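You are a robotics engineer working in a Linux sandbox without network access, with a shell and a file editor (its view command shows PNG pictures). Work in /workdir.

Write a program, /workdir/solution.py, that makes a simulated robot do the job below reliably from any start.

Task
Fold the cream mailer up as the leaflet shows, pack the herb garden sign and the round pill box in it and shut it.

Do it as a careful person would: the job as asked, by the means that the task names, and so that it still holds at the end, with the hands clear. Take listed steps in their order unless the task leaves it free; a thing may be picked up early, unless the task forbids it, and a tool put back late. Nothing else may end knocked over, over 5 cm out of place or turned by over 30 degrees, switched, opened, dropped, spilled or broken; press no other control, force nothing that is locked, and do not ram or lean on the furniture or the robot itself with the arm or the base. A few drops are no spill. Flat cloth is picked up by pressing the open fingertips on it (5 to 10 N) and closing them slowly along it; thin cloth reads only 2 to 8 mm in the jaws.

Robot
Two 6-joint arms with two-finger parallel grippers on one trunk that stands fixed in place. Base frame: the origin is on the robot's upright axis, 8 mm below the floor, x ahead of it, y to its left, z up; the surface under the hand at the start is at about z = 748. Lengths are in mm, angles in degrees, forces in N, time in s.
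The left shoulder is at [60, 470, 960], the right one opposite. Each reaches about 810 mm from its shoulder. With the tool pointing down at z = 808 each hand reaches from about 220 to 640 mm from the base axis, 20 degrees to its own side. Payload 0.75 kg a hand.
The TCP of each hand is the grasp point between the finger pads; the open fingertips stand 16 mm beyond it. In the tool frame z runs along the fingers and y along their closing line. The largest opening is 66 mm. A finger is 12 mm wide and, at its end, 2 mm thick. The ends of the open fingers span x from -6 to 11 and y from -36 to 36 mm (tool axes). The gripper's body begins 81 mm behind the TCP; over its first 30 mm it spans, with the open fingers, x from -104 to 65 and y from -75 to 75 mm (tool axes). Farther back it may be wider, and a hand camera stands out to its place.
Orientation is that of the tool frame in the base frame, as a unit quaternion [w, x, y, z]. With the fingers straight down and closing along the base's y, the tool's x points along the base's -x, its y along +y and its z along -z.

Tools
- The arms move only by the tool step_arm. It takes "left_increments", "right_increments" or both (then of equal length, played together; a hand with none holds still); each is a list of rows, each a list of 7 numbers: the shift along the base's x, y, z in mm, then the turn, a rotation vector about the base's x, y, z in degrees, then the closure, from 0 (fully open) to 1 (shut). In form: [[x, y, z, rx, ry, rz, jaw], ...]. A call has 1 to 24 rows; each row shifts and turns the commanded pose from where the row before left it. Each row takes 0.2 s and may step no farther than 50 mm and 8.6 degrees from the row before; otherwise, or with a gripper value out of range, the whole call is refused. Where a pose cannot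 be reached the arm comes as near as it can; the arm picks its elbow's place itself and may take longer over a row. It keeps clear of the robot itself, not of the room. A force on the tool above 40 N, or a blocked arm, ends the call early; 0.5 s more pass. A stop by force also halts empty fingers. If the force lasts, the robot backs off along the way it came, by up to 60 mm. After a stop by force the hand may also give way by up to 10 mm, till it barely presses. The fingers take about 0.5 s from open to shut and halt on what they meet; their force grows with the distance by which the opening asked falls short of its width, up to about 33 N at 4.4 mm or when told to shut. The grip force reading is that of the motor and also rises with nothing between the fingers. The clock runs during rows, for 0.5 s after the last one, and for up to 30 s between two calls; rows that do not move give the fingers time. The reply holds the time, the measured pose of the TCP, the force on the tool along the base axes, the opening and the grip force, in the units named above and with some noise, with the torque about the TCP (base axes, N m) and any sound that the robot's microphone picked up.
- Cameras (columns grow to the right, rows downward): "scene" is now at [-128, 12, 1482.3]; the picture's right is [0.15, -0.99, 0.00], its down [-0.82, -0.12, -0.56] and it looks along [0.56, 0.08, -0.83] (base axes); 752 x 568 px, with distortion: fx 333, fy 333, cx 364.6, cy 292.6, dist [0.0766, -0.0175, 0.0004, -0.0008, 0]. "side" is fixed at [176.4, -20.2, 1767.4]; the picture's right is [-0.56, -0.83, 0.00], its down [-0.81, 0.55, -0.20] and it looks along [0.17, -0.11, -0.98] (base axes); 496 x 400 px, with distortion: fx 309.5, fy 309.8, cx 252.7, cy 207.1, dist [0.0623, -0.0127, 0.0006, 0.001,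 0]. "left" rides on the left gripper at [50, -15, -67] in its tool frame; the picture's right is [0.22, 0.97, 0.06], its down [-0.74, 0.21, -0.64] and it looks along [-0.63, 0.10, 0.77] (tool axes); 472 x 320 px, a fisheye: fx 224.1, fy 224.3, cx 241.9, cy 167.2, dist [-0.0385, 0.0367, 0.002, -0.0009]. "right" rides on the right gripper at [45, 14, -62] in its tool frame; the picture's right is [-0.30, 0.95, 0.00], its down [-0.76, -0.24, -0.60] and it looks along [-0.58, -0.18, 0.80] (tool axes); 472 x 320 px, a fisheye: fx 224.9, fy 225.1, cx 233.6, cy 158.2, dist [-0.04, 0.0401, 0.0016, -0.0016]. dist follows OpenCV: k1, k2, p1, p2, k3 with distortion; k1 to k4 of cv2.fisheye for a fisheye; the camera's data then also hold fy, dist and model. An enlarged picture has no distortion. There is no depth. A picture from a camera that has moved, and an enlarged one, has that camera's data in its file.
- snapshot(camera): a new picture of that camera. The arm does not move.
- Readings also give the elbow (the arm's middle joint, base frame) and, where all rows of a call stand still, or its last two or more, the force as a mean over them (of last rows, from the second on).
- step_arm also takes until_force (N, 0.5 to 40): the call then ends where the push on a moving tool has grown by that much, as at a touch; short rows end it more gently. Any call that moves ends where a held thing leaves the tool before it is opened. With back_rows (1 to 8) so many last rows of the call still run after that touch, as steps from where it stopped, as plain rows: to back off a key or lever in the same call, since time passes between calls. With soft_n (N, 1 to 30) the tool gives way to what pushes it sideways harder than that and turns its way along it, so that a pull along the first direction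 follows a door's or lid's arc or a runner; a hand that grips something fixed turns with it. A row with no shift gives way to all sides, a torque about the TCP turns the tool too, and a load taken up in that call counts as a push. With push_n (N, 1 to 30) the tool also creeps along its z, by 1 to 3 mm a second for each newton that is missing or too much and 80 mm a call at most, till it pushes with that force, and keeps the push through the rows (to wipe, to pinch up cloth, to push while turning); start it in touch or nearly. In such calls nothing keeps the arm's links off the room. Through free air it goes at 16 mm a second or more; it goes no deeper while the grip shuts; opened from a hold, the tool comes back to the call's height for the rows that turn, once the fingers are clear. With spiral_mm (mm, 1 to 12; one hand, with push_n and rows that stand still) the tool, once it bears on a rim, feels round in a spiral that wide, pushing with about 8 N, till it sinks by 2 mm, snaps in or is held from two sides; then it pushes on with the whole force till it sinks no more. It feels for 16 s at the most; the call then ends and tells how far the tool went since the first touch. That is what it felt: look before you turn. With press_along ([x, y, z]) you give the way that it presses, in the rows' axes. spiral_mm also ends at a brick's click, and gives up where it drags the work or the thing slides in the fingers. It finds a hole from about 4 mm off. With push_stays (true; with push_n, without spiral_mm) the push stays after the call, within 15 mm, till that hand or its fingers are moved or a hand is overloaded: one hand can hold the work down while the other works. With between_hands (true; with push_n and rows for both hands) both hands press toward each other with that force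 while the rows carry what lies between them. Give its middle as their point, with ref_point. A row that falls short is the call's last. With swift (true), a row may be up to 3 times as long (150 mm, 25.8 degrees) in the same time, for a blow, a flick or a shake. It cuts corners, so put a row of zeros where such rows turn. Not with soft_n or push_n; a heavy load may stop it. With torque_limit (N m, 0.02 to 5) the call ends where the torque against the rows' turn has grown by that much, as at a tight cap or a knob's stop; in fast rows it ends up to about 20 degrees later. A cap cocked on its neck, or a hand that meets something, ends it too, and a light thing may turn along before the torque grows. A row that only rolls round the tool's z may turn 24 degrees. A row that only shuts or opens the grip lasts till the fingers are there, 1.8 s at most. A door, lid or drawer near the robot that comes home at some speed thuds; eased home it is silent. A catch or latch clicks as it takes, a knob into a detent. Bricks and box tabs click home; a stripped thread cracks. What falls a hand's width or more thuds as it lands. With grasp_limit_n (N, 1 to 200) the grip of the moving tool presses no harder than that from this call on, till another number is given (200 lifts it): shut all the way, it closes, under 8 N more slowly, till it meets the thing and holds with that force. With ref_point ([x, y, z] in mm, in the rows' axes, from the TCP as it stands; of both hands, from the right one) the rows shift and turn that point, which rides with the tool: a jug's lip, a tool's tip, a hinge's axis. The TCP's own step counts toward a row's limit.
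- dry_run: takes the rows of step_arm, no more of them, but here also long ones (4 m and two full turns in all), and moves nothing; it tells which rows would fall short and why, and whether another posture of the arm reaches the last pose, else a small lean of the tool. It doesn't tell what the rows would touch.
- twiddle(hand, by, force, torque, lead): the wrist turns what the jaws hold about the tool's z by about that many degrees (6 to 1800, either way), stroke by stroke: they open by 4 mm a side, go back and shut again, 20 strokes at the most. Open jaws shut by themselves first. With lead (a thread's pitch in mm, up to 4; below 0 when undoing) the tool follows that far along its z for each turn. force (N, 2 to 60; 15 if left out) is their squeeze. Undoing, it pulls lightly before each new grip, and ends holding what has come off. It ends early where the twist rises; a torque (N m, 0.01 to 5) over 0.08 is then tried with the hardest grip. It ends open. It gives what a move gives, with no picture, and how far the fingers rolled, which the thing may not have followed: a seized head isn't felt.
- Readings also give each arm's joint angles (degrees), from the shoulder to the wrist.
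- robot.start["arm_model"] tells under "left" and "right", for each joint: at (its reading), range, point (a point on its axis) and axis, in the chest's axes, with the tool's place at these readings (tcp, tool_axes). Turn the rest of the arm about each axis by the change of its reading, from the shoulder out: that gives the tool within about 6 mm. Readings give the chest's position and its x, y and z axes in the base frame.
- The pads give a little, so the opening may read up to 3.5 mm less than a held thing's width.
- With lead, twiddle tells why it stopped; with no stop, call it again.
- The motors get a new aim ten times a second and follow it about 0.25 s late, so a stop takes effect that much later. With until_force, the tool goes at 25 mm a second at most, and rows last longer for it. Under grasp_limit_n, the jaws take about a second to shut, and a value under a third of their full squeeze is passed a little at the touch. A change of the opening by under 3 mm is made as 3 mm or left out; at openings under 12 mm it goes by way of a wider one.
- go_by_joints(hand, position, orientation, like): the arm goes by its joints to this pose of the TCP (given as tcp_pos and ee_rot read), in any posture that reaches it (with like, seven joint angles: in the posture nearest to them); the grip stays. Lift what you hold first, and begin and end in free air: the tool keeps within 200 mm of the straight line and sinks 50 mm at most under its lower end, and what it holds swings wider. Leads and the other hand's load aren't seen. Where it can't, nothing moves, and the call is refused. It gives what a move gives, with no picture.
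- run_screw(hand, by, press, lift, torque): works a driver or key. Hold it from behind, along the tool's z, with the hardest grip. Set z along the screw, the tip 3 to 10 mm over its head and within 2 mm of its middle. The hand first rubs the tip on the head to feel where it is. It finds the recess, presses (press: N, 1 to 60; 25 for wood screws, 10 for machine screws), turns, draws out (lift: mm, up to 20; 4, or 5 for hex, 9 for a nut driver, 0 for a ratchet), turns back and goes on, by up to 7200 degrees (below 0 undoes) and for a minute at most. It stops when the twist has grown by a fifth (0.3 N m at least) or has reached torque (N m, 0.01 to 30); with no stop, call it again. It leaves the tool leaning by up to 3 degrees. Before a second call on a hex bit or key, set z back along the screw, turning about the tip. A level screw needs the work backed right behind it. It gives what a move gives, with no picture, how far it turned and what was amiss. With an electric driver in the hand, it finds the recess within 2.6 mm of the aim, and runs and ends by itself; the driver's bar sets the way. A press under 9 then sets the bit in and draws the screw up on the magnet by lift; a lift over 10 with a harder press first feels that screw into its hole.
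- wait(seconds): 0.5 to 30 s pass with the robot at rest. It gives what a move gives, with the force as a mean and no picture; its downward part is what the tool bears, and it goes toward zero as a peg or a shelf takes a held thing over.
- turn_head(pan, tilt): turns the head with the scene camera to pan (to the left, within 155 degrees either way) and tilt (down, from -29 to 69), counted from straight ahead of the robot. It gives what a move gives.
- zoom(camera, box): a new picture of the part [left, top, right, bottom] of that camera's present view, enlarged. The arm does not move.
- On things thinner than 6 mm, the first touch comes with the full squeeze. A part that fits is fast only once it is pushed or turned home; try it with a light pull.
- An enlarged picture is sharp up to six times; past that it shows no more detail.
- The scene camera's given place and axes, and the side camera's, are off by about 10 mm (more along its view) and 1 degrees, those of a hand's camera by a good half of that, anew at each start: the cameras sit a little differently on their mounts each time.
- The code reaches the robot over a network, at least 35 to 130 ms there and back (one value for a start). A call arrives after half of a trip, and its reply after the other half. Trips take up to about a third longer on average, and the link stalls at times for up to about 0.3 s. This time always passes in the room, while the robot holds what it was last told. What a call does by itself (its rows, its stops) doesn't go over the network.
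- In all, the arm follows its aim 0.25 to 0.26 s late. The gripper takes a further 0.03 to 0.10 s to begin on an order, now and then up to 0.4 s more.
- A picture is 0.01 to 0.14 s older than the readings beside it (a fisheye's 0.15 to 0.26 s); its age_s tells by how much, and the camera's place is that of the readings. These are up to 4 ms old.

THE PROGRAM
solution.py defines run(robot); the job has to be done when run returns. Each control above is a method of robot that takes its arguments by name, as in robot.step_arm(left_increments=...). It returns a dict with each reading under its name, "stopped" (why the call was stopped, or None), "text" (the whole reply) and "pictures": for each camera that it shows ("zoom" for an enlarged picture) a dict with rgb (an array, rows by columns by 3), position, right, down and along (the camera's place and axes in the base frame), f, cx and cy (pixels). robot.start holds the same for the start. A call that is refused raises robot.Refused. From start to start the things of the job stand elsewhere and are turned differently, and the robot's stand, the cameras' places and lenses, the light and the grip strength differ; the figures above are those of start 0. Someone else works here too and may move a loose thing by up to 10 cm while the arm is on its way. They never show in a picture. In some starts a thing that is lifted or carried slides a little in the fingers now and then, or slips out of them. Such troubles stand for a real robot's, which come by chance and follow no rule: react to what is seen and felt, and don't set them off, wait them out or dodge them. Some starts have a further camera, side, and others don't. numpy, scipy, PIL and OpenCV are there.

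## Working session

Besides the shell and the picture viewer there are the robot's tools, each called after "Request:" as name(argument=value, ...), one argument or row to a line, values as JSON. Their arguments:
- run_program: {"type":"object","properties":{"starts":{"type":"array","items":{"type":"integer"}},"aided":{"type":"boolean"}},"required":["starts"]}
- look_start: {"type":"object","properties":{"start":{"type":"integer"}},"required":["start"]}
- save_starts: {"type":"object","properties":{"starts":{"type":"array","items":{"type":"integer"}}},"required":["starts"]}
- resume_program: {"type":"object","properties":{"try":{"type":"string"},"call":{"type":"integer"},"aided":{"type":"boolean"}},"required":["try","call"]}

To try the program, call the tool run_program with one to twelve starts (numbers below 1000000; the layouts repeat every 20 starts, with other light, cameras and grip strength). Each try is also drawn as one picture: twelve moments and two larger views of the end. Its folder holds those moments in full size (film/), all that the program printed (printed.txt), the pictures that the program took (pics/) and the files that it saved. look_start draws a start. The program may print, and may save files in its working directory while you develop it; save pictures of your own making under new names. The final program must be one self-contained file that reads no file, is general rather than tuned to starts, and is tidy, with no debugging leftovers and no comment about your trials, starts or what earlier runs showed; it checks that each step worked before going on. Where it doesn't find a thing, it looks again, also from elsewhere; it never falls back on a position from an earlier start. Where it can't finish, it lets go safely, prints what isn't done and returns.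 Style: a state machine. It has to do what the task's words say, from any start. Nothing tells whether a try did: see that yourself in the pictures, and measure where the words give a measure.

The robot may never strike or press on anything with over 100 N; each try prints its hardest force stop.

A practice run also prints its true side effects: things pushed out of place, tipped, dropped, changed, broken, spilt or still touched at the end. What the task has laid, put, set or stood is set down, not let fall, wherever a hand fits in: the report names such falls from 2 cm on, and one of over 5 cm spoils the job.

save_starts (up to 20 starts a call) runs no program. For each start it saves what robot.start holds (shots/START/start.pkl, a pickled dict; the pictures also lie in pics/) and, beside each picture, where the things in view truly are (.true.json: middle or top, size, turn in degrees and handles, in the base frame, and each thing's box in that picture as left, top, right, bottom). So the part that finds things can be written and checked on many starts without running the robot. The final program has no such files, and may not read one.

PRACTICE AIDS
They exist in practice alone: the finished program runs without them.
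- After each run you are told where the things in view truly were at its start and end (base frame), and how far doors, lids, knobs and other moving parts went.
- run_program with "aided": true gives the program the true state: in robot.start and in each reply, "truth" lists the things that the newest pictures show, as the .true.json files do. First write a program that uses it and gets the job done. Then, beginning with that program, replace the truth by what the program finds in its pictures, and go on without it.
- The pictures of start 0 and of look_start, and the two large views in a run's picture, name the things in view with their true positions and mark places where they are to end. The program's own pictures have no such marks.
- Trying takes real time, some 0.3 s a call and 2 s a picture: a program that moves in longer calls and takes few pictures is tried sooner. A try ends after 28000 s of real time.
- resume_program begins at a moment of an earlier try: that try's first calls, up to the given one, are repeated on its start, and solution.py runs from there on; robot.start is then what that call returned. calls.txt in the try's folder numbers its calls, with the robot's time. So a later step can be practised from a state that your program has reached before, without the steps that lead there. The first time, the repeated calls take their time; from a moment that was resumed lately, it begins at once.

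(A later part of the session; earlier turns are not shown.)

```bash
cd /workdir && wc -l src/*.py tools/* && cat src/core.py src/model.py
```

```text
  108 src/arm.py
  112 src/carry.py
  110 src/core.py
   83 src/dev.py
  354 src/fold.py
   66 src/geom.py
  316 src/job.py
  162 src/model.py
  115 src/rig.py
   99 src/survey.py
   93 src/things.py
  183 src/vision.py
   14 tools/lg.py
   10 tools/lst.py
   12 tools/mk.py
   14 tools/mont.py
   19 tools/pre.py
   57 tools/pv.py
   12 tools/show.py
    4 tools/sum.sh
   11 tools/tr.py
    3 tools/v.sh
 1957 total
from collections import namedtuple

import numpy as np
import cv2
from scipy.spatial.transform import Rotation
from scipy.optimize import least_squares
from scipy import ndimage

HANDS = ("left", "right")
SIDE = {"left": 1, "right": -1}
UPPER_ARM, FOREARM, WRIST_TO_TCP, UPPER_BEND = 305.9, 300.0, 199.8, 11.3
EX, EY, EZ = np.eye(3)


def vec(*a):
    return np.array(a, float)


def unit(v):
    v = np.asarray(v, float)
    return v / np.linalg.norm(v)


def turn(axis, degrees):
    return from_rotvec(unit(axis) * degrees)


def rotvec(R):
    return np.degrees(Rotation.from_matrix(R).as_rotvec())


def from_rotvec(v):
    return cv2.Rodrigues(np.radians(np.asarray(v, float)))[0]


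def from_quat(q):
    return Rotation.from_quat([q[1], q[2], q[3], q[0]]).as_matrix()


def sind(a):
    return np.sin(np.radians(a))


def cosd(a):
    return np.cos(np.radians(a))


def atan2d(y, x):
    return np.degrees(np.arctan2(y, x))


def steps(a, b, n):
    return np.linspace(a, b, n + 1)[1:]


def wrap(degrees, period=360):
    return (degrees + period / 2) % period - period / 2


def tool_axes(z, y):
    """Tool orientation with the fingers along z, closing as nearly along y as can be."""
    z = unit(z)
    y = unit(np.asarray(y, float) - z * np.dot(y, z))
    return np.column_stack([np.cross(y, z), y, z])


def arm_joints(hand, p, R):
    """Joint angles (waist, shoulder, elbow, forearm roll, wrist pitch, wrist roll) and the wrist's reach."""
    w = p - R[:, 2] * WRIST_TO_TCP - vec(60, 470 * SIDE[hand], 960)
    reach = np.linalg.norm(w)
    d = min(reach, UPPER_ARM + FOREARM - 1e-6)
    waist = atan2d(w[1], w[0])
    inner = np.degrees(np.arccos((UPPER_ARM**2 + d**2 - FOREARM**2) / (2 * UPPER_ARM * d)))
    bend = np.degrees(np.arccos((d**2 - UPPER_ARM**2 - FOREARM**2) / (2 * UPPER_ARM * FOREARM)))
    upper = atan2d(np.hypot(w[0], w[1]), w[2]) - inner
    M = (turn(EZ, waist) @ turn(EY, upper + bend)).T @ R
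    pitch = np.degrees(np.arccos(np.clip(M[2, 2], -1, 1)))
    q = vec(waist, upper - UPPER_BEND, bend + UPPER_BEND, atan2d(M[1, 2], M[0, 2]), pitch, atan2d(M[2, 1], -M[2, 0]))
    return q, reach


class Camera:
    """One picture with its lens and its place."""

    def __init__(self, pic):
        self.data, self.rgb = pic, np.asarray(pic["rgb"])
        self.p = np.array(pic["position"], float)
        u, _, vt = np.linalg.svd(np.column_stack([pic["right"], pic["down"], pic["along"]]))
        self.R = u @ vt
        self.f = vec(pic["f"], pic.get("fy", pic["f"]))
        self.c = vec(pic["cx"], pic["cy"])
        self.dist = None if pic.get("dist") is None else np.array(pic["dist"], float)
        self.fisheye = pic.get("model") == "fisheye"

    def lens(self, q):
        """Pixels of points given in the camera's own axes."""
        if self.fisheye:
            r = np.hypot(q[..., :1], q[..., 1:2]) + 1e-9
            t = np.arctan2(r, q[..., 2:])
            xy = q[..., :2] * t * np.polyval([*self.dist[::-1], 1], np.minimum(t * t, 2.0)) / r
        else:
            xy = q[..., :2] / np.maximum(q[..., 2:], 1e-3)
            if self.dist is not None:
                k1, k2, p1, p2, k3 = self.dist
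                r2 = np.minimum((xy * xy).sum(-1, keepdims=True), 3.0)
                xy = xy * (np.polyval([k3, k2, k1, 1], r2) + 2 * xy @ vec(p2, p1)[:, None]) + r2 * vec(p2, p1)
        return xy * self.f + self.c

    def project(self, points):
        return self.lens((points - self.p) @ self.R)


# ----------------------------------------------------------------------------
# The mailer's die-cut. Its own frame: origin on the table under the middle of
# the floor, x toward the lid, y to the left, z up.
# ----------------------------------------------------------------------------

CARD = 2.8
MID = CARD / 2


def mailer_panels():
    """name: (parent, a point of the crease, the crease's axis, outline when flat)."""
    def both(half):
        return half + [(x, -y) for x, y in reversed(half)]

    notch = [(-115 + 11.3 * cosd(a), 11.3 * sind(a)) for a in (90, 60, 30, 10)]
    panels = {
        "floor": (None, (0, 0), EX, both([(-54, 88.2), (54, 88.2)])),
        "front": ("floor", (-54, 0), EY, both([(-54, 85), (-115, 85)] + notch)),
        "back": ("floor", (54, 0), -EY, both([(54, 85), (115, 85)])),
        "lid": ("back", (115, 0), -EY, both([(115, 77.2), (220, 77.2)])),
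        "tuck": ("lid", (220, 0), -EY, both([(220, 71.8), (254, 71.8), (261, 70.3), (267.6, 65.8), (271.7, 59.5), (273, 52)])),
    }
    ear = [(57.5, 85), (57.5, 130), (61.5, 134), (97, 134), (111.2, 109.3), (112.7, 85)]
    wing = [(118, 77.2), (119.5, 85.5), (122.5, 92.5), (129, 102.3), (138.5, 111.6), (151.2, 121), (162.2, 128.1),
            (194.8, 128.1), (213.2, 77.2)]
    for hand, s in SIDE.items():
        for name, parent, y0, outline in (
                ("front ear", "front", 85, [(-x, y) for x, y in ear]),
                ("back ear", "back", 85, ear),
                ("wing", "lid", 77.2, wing),
                ("outer", "floor", 88.2, [(-54, 88.2), (-55.5, 94), (-55.5, 149.2), (55.5, 149.2), (55.5, 94), (54, 88.2)]),
                ("top", hand + " outer", 149.2, [(-51.3, 149.2), (-51.2, 156), (51.2, 156), (51.3, 149.2)]),
                ("inner", hand + " top", 156, [(-51.2, 156), (-48.3, 213.7), (48.3, 213.7), (51.2, 156)])):
            panels[hand + " " + name] = (parent, (0, s * y0), s * EX, [(x, s * y) for x, y in outline])
    return {name: (parent, vec(*point, MID), axis, np.array(outline, float))
            for name, (parent, point, axis, outline) in panels.items()}


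PANELS = mailer_panels()


def folded(angles):
    """For each panel the (R, t) that takes its flat points to where they lie at these crease angles."""
    placed = {}
    for name, (parent, point, axis, _) in PANELS.items():
        R0, t0 = placed.get(parent, (np.eye(3), np.zeros(3)))
        R = turn(axis, angles.get(name, 0.0))
        placed[name] = (R0 @ R, R0 @ (point - R @ point) + t0)
    return placed


def on_panel(name, x, y, z=0.0, **angles):
    """Where a point of the flat blank lies when the creases stand at these angles."""
    R, t = folded({key.replace("_", " "): a for key, a in angles.items()})[name]
    return R @ vec(x, y, z) + t


def hanging_on(creases):
    """The panels that move with these creases."""
    moved = set(creases)
    for name, (parent, *_) in PANELS.items():
        if parent in moved:
            moved.add(name)
    return moved


def edge_samples(outline, step):
    """Points along a closed outline, each with its outward normal."""
    samples = []
    sense = np.sign(cv2.contourArea(outline.astype(np.float32), True))
    for a, b in zip(outline, np.roll(outline, -1, 0)):
        n = max(1, int(round(np.linalg.norm(b - a) / step)))
        dx, dy = unit(b - a) * sense
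        samples += [(*(a + (b - a) * (i + 0.5) / n), MID, dy, -dx, 0) for i in range(n)]
    return np.array(samples)


def panel_chart():
    chart = np.full((1200, 1200), -1, np.int16)
    for index, (*_, outline) in enumerate(PANELS.values()):
        cv2.fillPoly(chart, [np.int32(np.round(outline * 2 + 600))], index)
    return chart


CHART = panel_chart()


def panel_at(points):
    """The number of the panel at these points of the flat blank, or -1."""
    cells = np.clip(points[..., :2] * 2 + 600.5, 0, 1199).astype(int)
    return CHART[cells[..., 1], cells[..., 0]]


def panel_edges():
    samples = np.vstack([np.insert(edge_samples(outline, 5.0), 6, index, 1)
                         for index, (*_, outline) in enumerate(PANELS.values())])
    at_tab = (abs(samples[:, 1]) > 212) & (abs(abs(samples[:, 0]) - 28) < 13)
    points, normals, panels = samples[~at_tab, :3], samples[~at_tab, 3:6], samples[~at_tab, 6].astype(int)
    return points, normals, panels, panel_at(points + normals * 1.2) < 0


EDGE_POINTS, EDGE_NORMALS, EDGE_PANELS, EDGE_IS_CUT = panel_edges()
Edges = namedtuple("Edges", "flat panels points outward is_cut weights")


class Mailer:
    """Where the mailer is and how far each crease is folded."""

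    def __init__(self, origin, yaw=0.0):
        self.origin, self.yaw, self.angles = np.array(origin, float), yaw, dict.fromkeys(PANELS, 0.0)

    @property
    def axes(self):
        return turn(EZ, self.yaw)

    def to_room(self, points):
        return self.origin + np.asarray(points, float) @ self.axes.T

    def to_own(self, points):
        return (points - self.origin) @ self.axes

    def corners(self):
        return [self.to_room(np.insert(PANELS[name][3], 2, MID, 1) @ R.T + t) for name, (R, t) in folded(self.angles).items()]


def frames(angles):
    placed = folded(angles).values()
    return np.array([R for R, _ in placed]), np.array([t for _, t in placed])


def seen_edges(angles, eye, ignored=(), absent=()):
    """The edges that show from `eye`: those against the table, and cut edges that face it."""
    R, t = frames(angles)
    present = np.array([index for index, name in enumerate(PANELS) if name not in absent])

    def first_hit(targets):
        start = np.einsum("kij,ki->kj", R[present], eye - t[present])[:, None]
        rays = (targets - eye) @ R[present]
        share = (MID - start[..., 2]) / (rays[..., 2] + 1e-9)
        hit = panel_at(start + rays * share[..., None]) == present[:, None]
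        return np.where(hit, share, np.inf).min(0)

    own = np.isin(EDGE_PANELS, [index for index, name in enumerate(PANELS) if name not in ignored and name not in absent])
    flat, panels = EDGE_POINTS[own], EDGE_PANELS[own]
    points = np.einsum("nij,nj->ni", R[panels], flat) + t[panels]
    normals, faces = np.einsum("nij,nj->ni", R[panels], EDGE_NORMALS[own]), R[panels, :, 2]
    distance = np.linalg.norm(eye - points, axis=1)
    view = (eye - points) / distance[:, None]
    facing, open_to = (normals * view).sum(1), (faces * view).sum(1)
    weights = np.hypot(facing, open_to) + 1e-6
    outward = (normals * abs(open_to)[:, None] - faces * (np.sign(open_to) * facing)[:, None]) / weights[:, None]
    side = MID * np.clip((faces * outward).sum(1) * 20, -1, 1)[:, None]
    border = points + faces * side
    rim = np.isinf(first_hit(border + outward * 2.2))
    rim[rim] = np.isinf(first_hit(border[rim] + outward[rim] * 6))
    cut = EDGE_IS_CUT[own] & (facing > 0.4)
    cut[cut] = np.minimum(first_hit(points[cut] + normals[cut]), first_hit(points[cut] + outward[cut] * 0.5)) > 1 - 4 / distance[cut]
    return Edges(np.vstack([(flat + EZ * side)[rim], flat[cut]]), np.r_[panels[rim], panels[cut]],
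                 np.vstack([border[rim], points[cut]]), np.vstack([outward[rim], outward[cut]]),
                 np.arange(rim.sum() + cut.sum()) >= rim.sum(), np.r_[weights[rim], weights[cut]])
```

```bash
cd /workdir && cat src/vision.py
```

```text
# ----------------------------------------------------------------------------
# Seeing. A model's edges are projected into a picture and moved till they lie
# on the picture's edges.
# ----------------------------------------------------------------------------


def blur(layer, sigma):
    return cv2.GaussianBlur(layer, (0, 0), max(sigma, 0.3))


def disc(diameter):
    return cv2.getStructuringElement(cv2.MORPH_ELLIPSE, (int(diameter) | 1,) * 2)


class Picture(Camera):
    """The layer `warm` is high on card and low on the table and the robot."""

    def __init__(self, pic):
        super().__init__(pic)
        self.red, self.green, self.blue = cv2.split(np.log(blur(self.rgb.astype(np.float32), 0.7) + 10))
        self.warm = (self.red - 0.75 * self.green) / 0.15
        self.blurred = {}

    def scale(self, point):
        """Pixels to a millimetre."""
        return self.f[0] / np.linalg.norm(point - self.p)

    def shows(self, pixels):
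        height, width = self.warm.shape
        return (pixels[..., 0] > 2) & (pixels[..., 0] < width - 3) & (pixels[..., 1] > 2) & (pixels[..., 1] < height - 3)

    def sample(self, layer, pixels):
        grid = np.clip(pixels, -9, 9999).astype(np.float32).reshape(-1, *pixels.shape[-2:])
        return cv2.remap(layer, grid, None, cv2.INTER_LINEAR, borderMode=cv2.BORDER_REPLICATE).reshape(pixels.shape[:-1])

    def layers(self, scale, slack):
        """`warm` and the dark lines of the card's cut edges, both spread by `slack` mm."""
        if slack not in self.blurred:
            cut = blur(cv2.morphologyEx(self.blue, cv2.MORPH_BLACKHAT, disc(6 * scale + 2)), scale) / 0.3
            self.blurred[slack] = (blur(self.warm, slack * scale / 2),
                                   blur(cv2.dilate(cut, disc(slack * scale)), slack * scale / 2))
        return self.blurred[slack]

    def support(self, edges, points, outward, slack):
        """How well edges at these points agree with the picture, to within `slack` mm."""
        warm, cut = self.layers(self.scale(points.reshape(-1, 3).mean(0)), slack)
        inner, outer = self.project(points - outward * slack), self.project(points + outward * slack)
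        strength = np.where(edges.is_cut, self.sample(cut, (inner + outer) / 2), self.sample(warm, inner) - self.sample(warm, outer))
        return ((np.tanh(np.maximum(strength, -0.3)) - 0.4) * edges.weights * self.shows(outer)).sum(-1)

    def edge_offsets(self, layers, is_line, pixels, normals, reach):
        """How far along its normal each point has a step down in the first layer, or a line in the second."""
        offsets = np.arange(-np.ceil(reach) - 2, np.ceil(reach) + 2.1, 0.5)
        along = pixels[:, None] + normals[:, None] * offsets[:, None]
        level, line = (self.sample(layer, along) for layer in layers)
        strength = np.where(is_line[:, None], line[:, 3:-3], level[:, :-6] - level[:, 6:])
        offsets = offsets[3:-3]
        best = 1 + np.argmax((strength * (1 - 0.3 * (offsets / offsets[-1]) ** 2))[:, 1:-1], 1)
        a, b, c = (strength[np.arange(len(best)), best + i] for i in (-1, 0, 1))
        found = (b > 0.4) & (b >= np.maximum(a, c) * 0.97) & self.shows(pixels)
        return found, offsets[best] + 0.25 * np.clip((a - c) / np.minimum(a - 2 * b + c, -1e-6), -2, 2)

    def fit(self, layers, is_line, pixels_of, normals, spread, reaches):
        """The parameters (each within about its `spread` of zero) that put a model's edge pixels on the picture's edges."""
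        normals = normals / (np.linalg.norm(normals, axis=1, keepdims=True) + 1e-9)
        x, prior = np.zeros(len(spread) + 1), 1 / np.r_[spread, 0.3] ** 2
        for reach in reaches:
            pixels = pixels_of(x[:-1])
            found, offsets = self.edge_offsets(layers, is_line, pixels + normals * (x[-1] * ~is_line)[:, None], normals, reach)
            J = np.column_stack([((pixels_of(x[:-1] + nudge) - pixels) * normals).sum(1) * 10
                                 for nudge in np.eye(len(spread)) / 10] + [~is_line])
            step = np.zeros_like(x)
            for width in np.geomspace(reach / 2, max(0.4, reach / 8), 6):
                weights = found / (1 + ((offsets - J @ step) / width) ** 2) ** 2 / (3 * width) ** 2
                step = np.linalg.solve(J.T @ (J * weights[:, None]) + np.diag(prior), J.T @ (weights * offsets) - prior * x)
            x += step
        return x[:-1], found & (abs(offsets - J @ step) < 1.2), self.shows(pixels)

    def settle(self, layer, points, outward, millimetres, degrees, reach):
        """Shift and turn the camera, by about so much at most, till these edge points lie on steps of the layer."""
        def pixels_of(x):
            return self.lens((points - self.p - x[:3]) @ from_rotvec(x[3:]) @ self.R)

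        x, found, _ = self.fit((layer, layer), np.zeros(len(points), bool), pixels_of, self.project(points + outward) - self.project(points),
                               np.repeat([millimetres, degrees], 3), np.geomspace(reach, 2, 6))
        self.p, self.R = self.p + x[:3], from_rotvec(x[3:]) @ self.R
        return found.sum()


def thinned(edges, count):
    return Edges(*(part[::max(1, len(part) // count)] for part in edges))


def search_mailer(picture, mailer, span, turns, slack, ignored=()):
    """Try the mailer at all places within `span` mm and `turns` degrees, and put it at the best."""
    edges = thinned(seen_edges(mailer.angles, mailer.to_own(picture.p), ignored), 110)
    way = np.arange(-span, span + 0.1, slack)
    shifts = np.array([(x, y, 0) for x in way for y in way])
    yaws = mailer.yaw + np.linspace(-turns, turns, 2 * int(turns / slack * 2.5) + 1)
    scores = np.array([picture.support(edges, mailer.origin + edges.points @ turn(EZ, -yaw) + shifts[:, None],
                                       edges.outward @ turn(EZ, -yaw), slack) for yaw in yaws])
    i, j = np.unravel_index(np.argmax(scores), scores.shape)
    mailer.origin, mailer.yaw = mailer.origin + shifts[j], wrap(yaws[i])


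def search_crease(picture, mailer, name, absent=()):
    eye = mailer.to_own(picture.p)

    def score(angle):
        edges = seen_edges({**mailer.angles, name: angle}, eye, absent=absent)
        return picture.support(edges, mailer.to_room(edges.points), edges.outward @ mailer.axes.T, 3)

    step = 1.5 if name in ("back", "lid") else 3
    mailer.angles[name] = max(np.arange(0, 94 if PANELS[name][0] == "floor" or name == "lid" else 121, step), key=score)


def fit_mailer(picture, mailer, creases=(), ignored=()):
    """Refine the mailer's place and these creases. Tells which share of its edges is found."""
    scale = picture.scale(mailer.origin)
    edges = seen_edges(mailer.angles, mailer.to_own(picture.p), ignored)

    def changed(x):
        angles = {**mailer.angles, **{name: mailer.angles[name] + a for name, a in zip(creases, x[3:])}}
        return mailer.origin + (x[0], x[1], 0), mailer.yaw + x[2], angles

    def pixels_of(x):
        origin, yaw, angles = changed(x)
        R, t = frames(angles)
        return picture.project(origin + (np.einsum("nij,nj->ni", R[edges.panels], edges.flat) + t[edges.panels]) @ turn(EZ, -yaw))

    normals = picture.project(mailer.to_room(edges.points + edges.outward)) - picture.project(mailer.to_room(edges.points))
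    x, found, shown = picture.fit(picture.layers(scale, 0), edges.is_cut, pixels_of, normals,
                                  [10, 10, 5] + [3] * len(creases), np.maximum(2, vec(7, 4, 2.5, 1.5) * scale))
    mailer.origin, mailer.yaw, angles = changed(x)
    mailer.angles.update(angles)
    return found.sum() / max(shown.sum(), len(shown) / 2)


def fit_camera(picture, mailer):
    """Correct the camera's place by what it sees of the flat blank. Tells how many edge points were found."""
    edges = seen_edges(mailer.angles, mailer.to_own(picture.p))
    edges = Edges(*(part[~edges.is_cut] for part in edges))
    points, outward = mailer.to_room(edges.points * (1, 1, 0) + EZ * CARD), edges.outward @ mailer.axes.T
    p, R, fits = picture.p, picture.R, []

    def score(turned):
        picture.p, picture.R = p, turned
        return picture.support(edges, points, outward, 8)

    for doubt in (0, 3, 9):
        way = np.arange(-doubt, doubt + 0.1, 1.5)
        picture.R = max([R @ from_rotvec((a, b, 0)) for a in way for b in way], key=score)
        found = picture.settle(np.exp(picture.blue) / 50, points, outward, 2 + 2 * doubt, 1 + doubt / 3, 6 + 2 * doubt)
        fits.append((found, picture.p, picture.R))
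    found, picture.p, picture.R = max(fits, key=lambda fit: fit[0])
    return found


def fit_fingers(picture):
    """Correct a hand camera's place, given in the tool's frame, by the outline of the open fingertips."""
    sides = (((-4.8, 32.7, -4.5), (-1.3, 32.7, 15.5)), ((-1.3, 32.7, 15.5), (7.4, 32.7, 15.5)), ((7.4, 36.7, 15.5), (13, 42, -4.5)))
    points, outward = [], []
    for s in (1, -1):
        for a, b in np.array(sides) * (1, s, 1):
            points += list(np.linspace(a, b, 9)[1:-1])
            outward += [s * unit(np.cross(b - a, a - picture.p))] * 7
    return picture.settle(-np.exp(picture.green) / 50, np.array(points), np.array(outward), 5, 0.8, 12)


def track(picture, mailer, changed, span):
    """Follow the mailer after these creases were worked on. Tells which share of its edges is found."""
    moved = hanging_on(changed)
    if span > 20:
        search_mailer(picture, mailer, span, 40, 10, moved)
    search_mailer(picture, mailer, 18, 7, 3, moved)
    fit_mailer(picture, mailer, (), moved)
    for index, name in enumerate(changed):
        search_crease(picture, mailer, name, hanging_on(changed[index + 1:]))
    creases = [name for name, angle in mailer.angles.items() if angle or name in changed]
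    fit_mailer(picture, mailer, creases)
    return fit_mailer(picture, mailer, creases)
```

```bash
cd /workdir && cat src/arm.py src/rig.py
```

```text
# ----------------------------------------------------------------------------
# The arms: where the hand truly is, and what to command to get it somewhere.
# ----------------------------------------------------------------------------

DOWN = tool_axes(-EZ, EY)
JOINT_PLAY = vec(0.22, 0.0, 0.46, 0.14, 0.11, 0.28)
JOINT_PLAY_PER_NM = vec(0, 0.095, 0, 0, 0, 0)
JOINT_SAG_PER_NM = vec(0, 0.17, 0.17, 0.3, 0.2, 0)
JOINT_STIFFNESS = vec(1.25, 4.8, 3.9, 0.9, 1.7, 0.4)
JOINT_FLEX_PER_NM = vec(0, 0, 0.3, 1.5, 0, 0)


def arm_statics(hand, p, R):
    """Joint angles, the Jacobian (mm and degrees per degree) and each joint's load from gravity (N m)."""
    q, _ = arm_joints(hand, p, R)
    shoulder = vec(60, 470 * SIDE[hand], 960)
    waist = turn(EZ, q[0])
    across = waist @ EY
    elbow = shoulder + waist @ turn(EY, q[1] + UPPER_BEND) @ EZ * UPPER_ARM
    forearm = waist @ turn(EY, q[1] + q[2])
    wrist = p - R[:, 2] * WRIST_TO_TCP
    axes = np.array([EZ, across, across, forearm[:, 2], forearm @ turn(EZ, q[3]) @ EY, R[:, 2]])
    points = np.array([shoulder, shoulder, elbow, wrist, wrist, wrist])
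    load = np.zeros(6)
    for centre, mass, joints in (((shoulder + elbow) / 2, 0.9, 2), ((elbow + wrist) / 2, 0.75, 3),
                                 (p - R @ vec(12, 0, 105), 0.75, 6)):
        load[:joints] += (np.cross(centre - points, -EZ * 0.00981 * mass) * axes).sum(1)[:joints]
    return q, np.vstack([np.radians(np.cross(axes, p - points).T), axes.T]), load


class Arm:
    def __init__(self, hand, reading):
        self.hand = hand
        self.offsets = np.zeros(6)
        self.flex = JOINT_FLEX_PER_NM.copy()
        self.shift = np.zeros(3)
        self.lead = np.zeros(6)
        self.bias = np.zeros(6)
        self.jaw = 0.0
        self.push = np.zeros(3)
        self.take(reading)
        camera, (p, R) = Camera(reading["pictures"][hand]), self.read
        self.mount = self.given_mount = ((camera.p - p) @ R, R.T @ camera.R)
        self.restart()
        self.command = (self.command[0], DOWN if np.linalg.norm(rotvec(self.read[1] @ DOWN.T)) < 3 else self.command[1])

    def take(self, reading):
        self.read = (np.array(reading[self.hand + "_tcp_pos"], float), from_quat(reading[self.hand + "_ee_rot"]))
        self.force = np.array(reading[self.hand + "_contact_force"], float)
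        self.width = float(reading[self.hand + "_grip_width"])

    def restart(self):
        """Go on from where the hand is, as after a stop."""
        self.aim = self.pose
        self.joints = arm_joints(self.hand, *self.read)[0]
        self.lead = np.zeros(6)
        self.command = self.command_for(*self.aim)

    def to_true(self, p, R, statics=None):
        _, J, load = statics or arm_statics(self.hand, p, R)
        e = J @ (self.offsets + self.flex * load)
        return p + e[:3] + self.shift, from_rotvec(e[3:]) @ R

    def to_read(self, p, R):
        pr, Rr = p, R
        for _ in range(2):
            pt, Rt = self.to_true(pr, Rr)
            pr, Rr = pr + p - pt, R @ Rt.T @ Rr
        return pr, Rr

    @property
    def pose(self):
        return self.to_true(*self.read)

    def camera_place(self, p, R):
        """Where the hand's camera is when the hand is truly at (p, R)."""
        return p + R @ self.mount[0], R @ self.mount[1]

    def command_for(self, p, R):
        """The command that brings the hand to a true pose: it leads each joint by its friction and its sag."""
        p, R = self.to_read(p, R)
        q, J, load = arm_statics(self.hand, p, R)
        self.lead = np.clip(self.lead + ((q - self.joints + 180) % 360 - 180) / 0.06, -1, 1)
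        self.joints = q
        torque = np.degrees(J[:3].T @ self.push) / 1000
        e = J @ (self.lead * (JOINT_PLAY + JOINT_PLAY_PER_NM * abs(load)) - JOINT_SAG_PER_NM * load
                 + torque / JOINT_STIFFNESS)
        return p + e[:3] - self.bias[:3], from_rotvec(e[3:]) @ R @ from_rotvec(-self.bias[3:])

    def row_to(self, p, R, jaw, push):
        self.push = push
        pc, Rc = self.command_for(p, R)
        shift, spin = pc - self.command[0], rotvec(Rc @ self.command[1].T)
        shift *= min(1, 49.5 / max(np.linalg.norm(shift), 1e-9))
        spin *= min(1, 8.5 / max(np.linalg.norm(spin), 1e-9))
        self.command = (self.command[0] + shift, from_rotvec(spin) @ self.command[1])
        self.aim, self.jaw = (p, R), jaw
        return [float(x) for x in (*shift, *spin, jaw)]

    def miss(self):
        p, R = self.pose
        return np.r_[p - self.aim[0], rotvec(self.aim[1].T @ R)]

    def learn(self, gain=0.7):
        """After a move through free air: take up what the model of the joints leaves over."""
        self.bias += gain * self.miss()


# ----------------------------------------------------------------------------
# Moves. They are written for the right hand in the mailer's frame; the left
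# hand makes their mirror image.
# ----------------------------------------------------------------------------

TIP = vec(3.5, 0, 16)
OPEN = 66.0
NO_FORCE = np.zeros(3)


class Trouble(Exception):
    """A step did not go as it should."""


def lean(toward, tilt, yaw):
    """The tool turned by yaw about the upright, then tilted so that the fingers point to the bearing `toward`."""
    return turn(turn(EZ, toward) @ EY, -tilt) @ turn(EZ, yaw) @ DOWN


class Rig:
    def __init__(self, robot):
        self.robot = robot
        self.arms = {name: Arm(name, robot.start) for name in HANDS}
        self.heard = []

    def call(self, name, **arguments):
        reply = getattr(self.robot, name)(**arguments)
        if "left_tcp_pos" in reply:
            for arm in self.arms.values():
                arm.take(reply)
        for line in reply["text"].split("\n"):
            if line.startswith("heard:"):
                self.heard += [word.strip() for word in line[6:].split(",")]
        return reply

    def rows(self, arm, path, speed):
        """Cut a path of (position, orientation, closure, force) into rows."""
        rows = []
        (p0, R0), jaw0, f0 = arm.aim, arm.jaw, arm.push
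        for p, R, jaw, f in path:
            spin = rotvec(R @ R0.T)
            n = int(np.ceil(max(0.5, np.linalg.norm(p - p0) / speed, np.linalg.norm(spin) / 7, np.linalg.norm(f - f0) / 5)))
            rows += [(p0 + (p - p0) * s, from_rotvec(spin * s) @ R0, jaw0 + (jaw - jaw0) * s, f0 + (f - f0) * s)
                     for s in steps(0, 1, n)]
            p0, R0, jaw0, f0 = p, R, jaw, f
        return rows

    def move(self, paths, speed=30, free=False, **options):
        """Play the hands' paths together. After a free move the arms learn what they missed by."""
        rows = {name: self.rows(self.arms[name], path, speed) for name, path in paths.items()}
        count = max(map(len, rows.values()))
        done = 0
        while done < count:
            batch = range(done, min(count, done + 24))
            reply = self.call("step_arm", **options, **{
                name + "_increments": [self.arms[name].row_to(*own[min(i, len(own) - 1)]) for i in batch]
                for name, own in rows.items()})
            why = reply["stopped"] or ("out of reach" if "out of reach" in reply["text"] else None)
            if not why:
                done += len(batch)
                continue
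            for name in rows:
                self.arms[name].restart()
            if "left the tool" not in why:
                raise Trouble(why)
            done += int(why.split("row ")[1].split()[0])
            count = max(count, done + 1)
        if free:
            for name in rows:
                self.arms[name].learn()


class Hand:
    def __init__(self, rig, mailer, name):
        self.rig, self.mailer, self.name, self.arm = rig, mailer, name, rig.arms[name]
        self.mirror = np.diag([1.0, -SIDE[name], 1.0])

    def about(self, origin):
        """The same hand, working about this point in the base's axes."""
        return Hand(self.rig, Mailer(origin), self.name)

    def at(self, point, R, gap=0.0, pad=0, force=NO_FORCE):
        """A waypoint that puts a fingertip (pad -1 or 1), or the point between the two, at `point`."""
        axes = self.mailer.axes @ self.mirror
        R = axes @ R @ self.mirror
        tip = self.mirror @ (TIP + EY * pad * gap / 2)
        return self.mailer.origin + axes @ np.asarray(point, float) - R @ tip, R, 1 - gap / OPEN, axes @ np.asarray(force, float)

    def here(self, shift=NO_FORCE, gap=None, force=NO_FORCE):
        axes = self.mailer.axes @ self.mirror
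        p, R = self.arm.aim
        return p + axes @ np.asarray(shift, float), R, self.arm.jaw if gap is None else 1 - gap / OPEN, axes @ np.asarray(force, float)

    def tip(self):
        p, R = self.arm.pose
        return self.mirror @ self.mailer.axes.T @ (p + R @ TIP - self.mailer.origin)

    def go(self, *path, speed=30, free=False, **options):
        self.rig.move({self.name: path}, speed, free, **options)

    def way_home(self, height=130):
        rise = max(0.0, height - self.tip()[2])
        home = self.about((380, -25, self.mailer.origin[2])).at((0, -255, 150), lean(90, 20, 90), OPEN * (1 - self.arm.jaw))
        return [self.here(), self.here(EZ * rise), home]

    def home(self, height=130):
        self.go(*self.way_home(height), speed=40)

    def press(self, x, y, R, gap=OPEN, pad=0, force=20.0, above=80):
        """Hold the card down with the fingertips."""
        point = vec(x, y, CARD + 5 * abs(R[2, 0]))
        self.go(self.at(point + vec(0, -0.3, 1) * above, R, gap, pad), self.at(point + EZ * 12, R, gap, pad), free=True)
        self.go(self.at(point, R, gap, pad), self.at(point, R, gap, pad, -EZ * force), speed=5)
```

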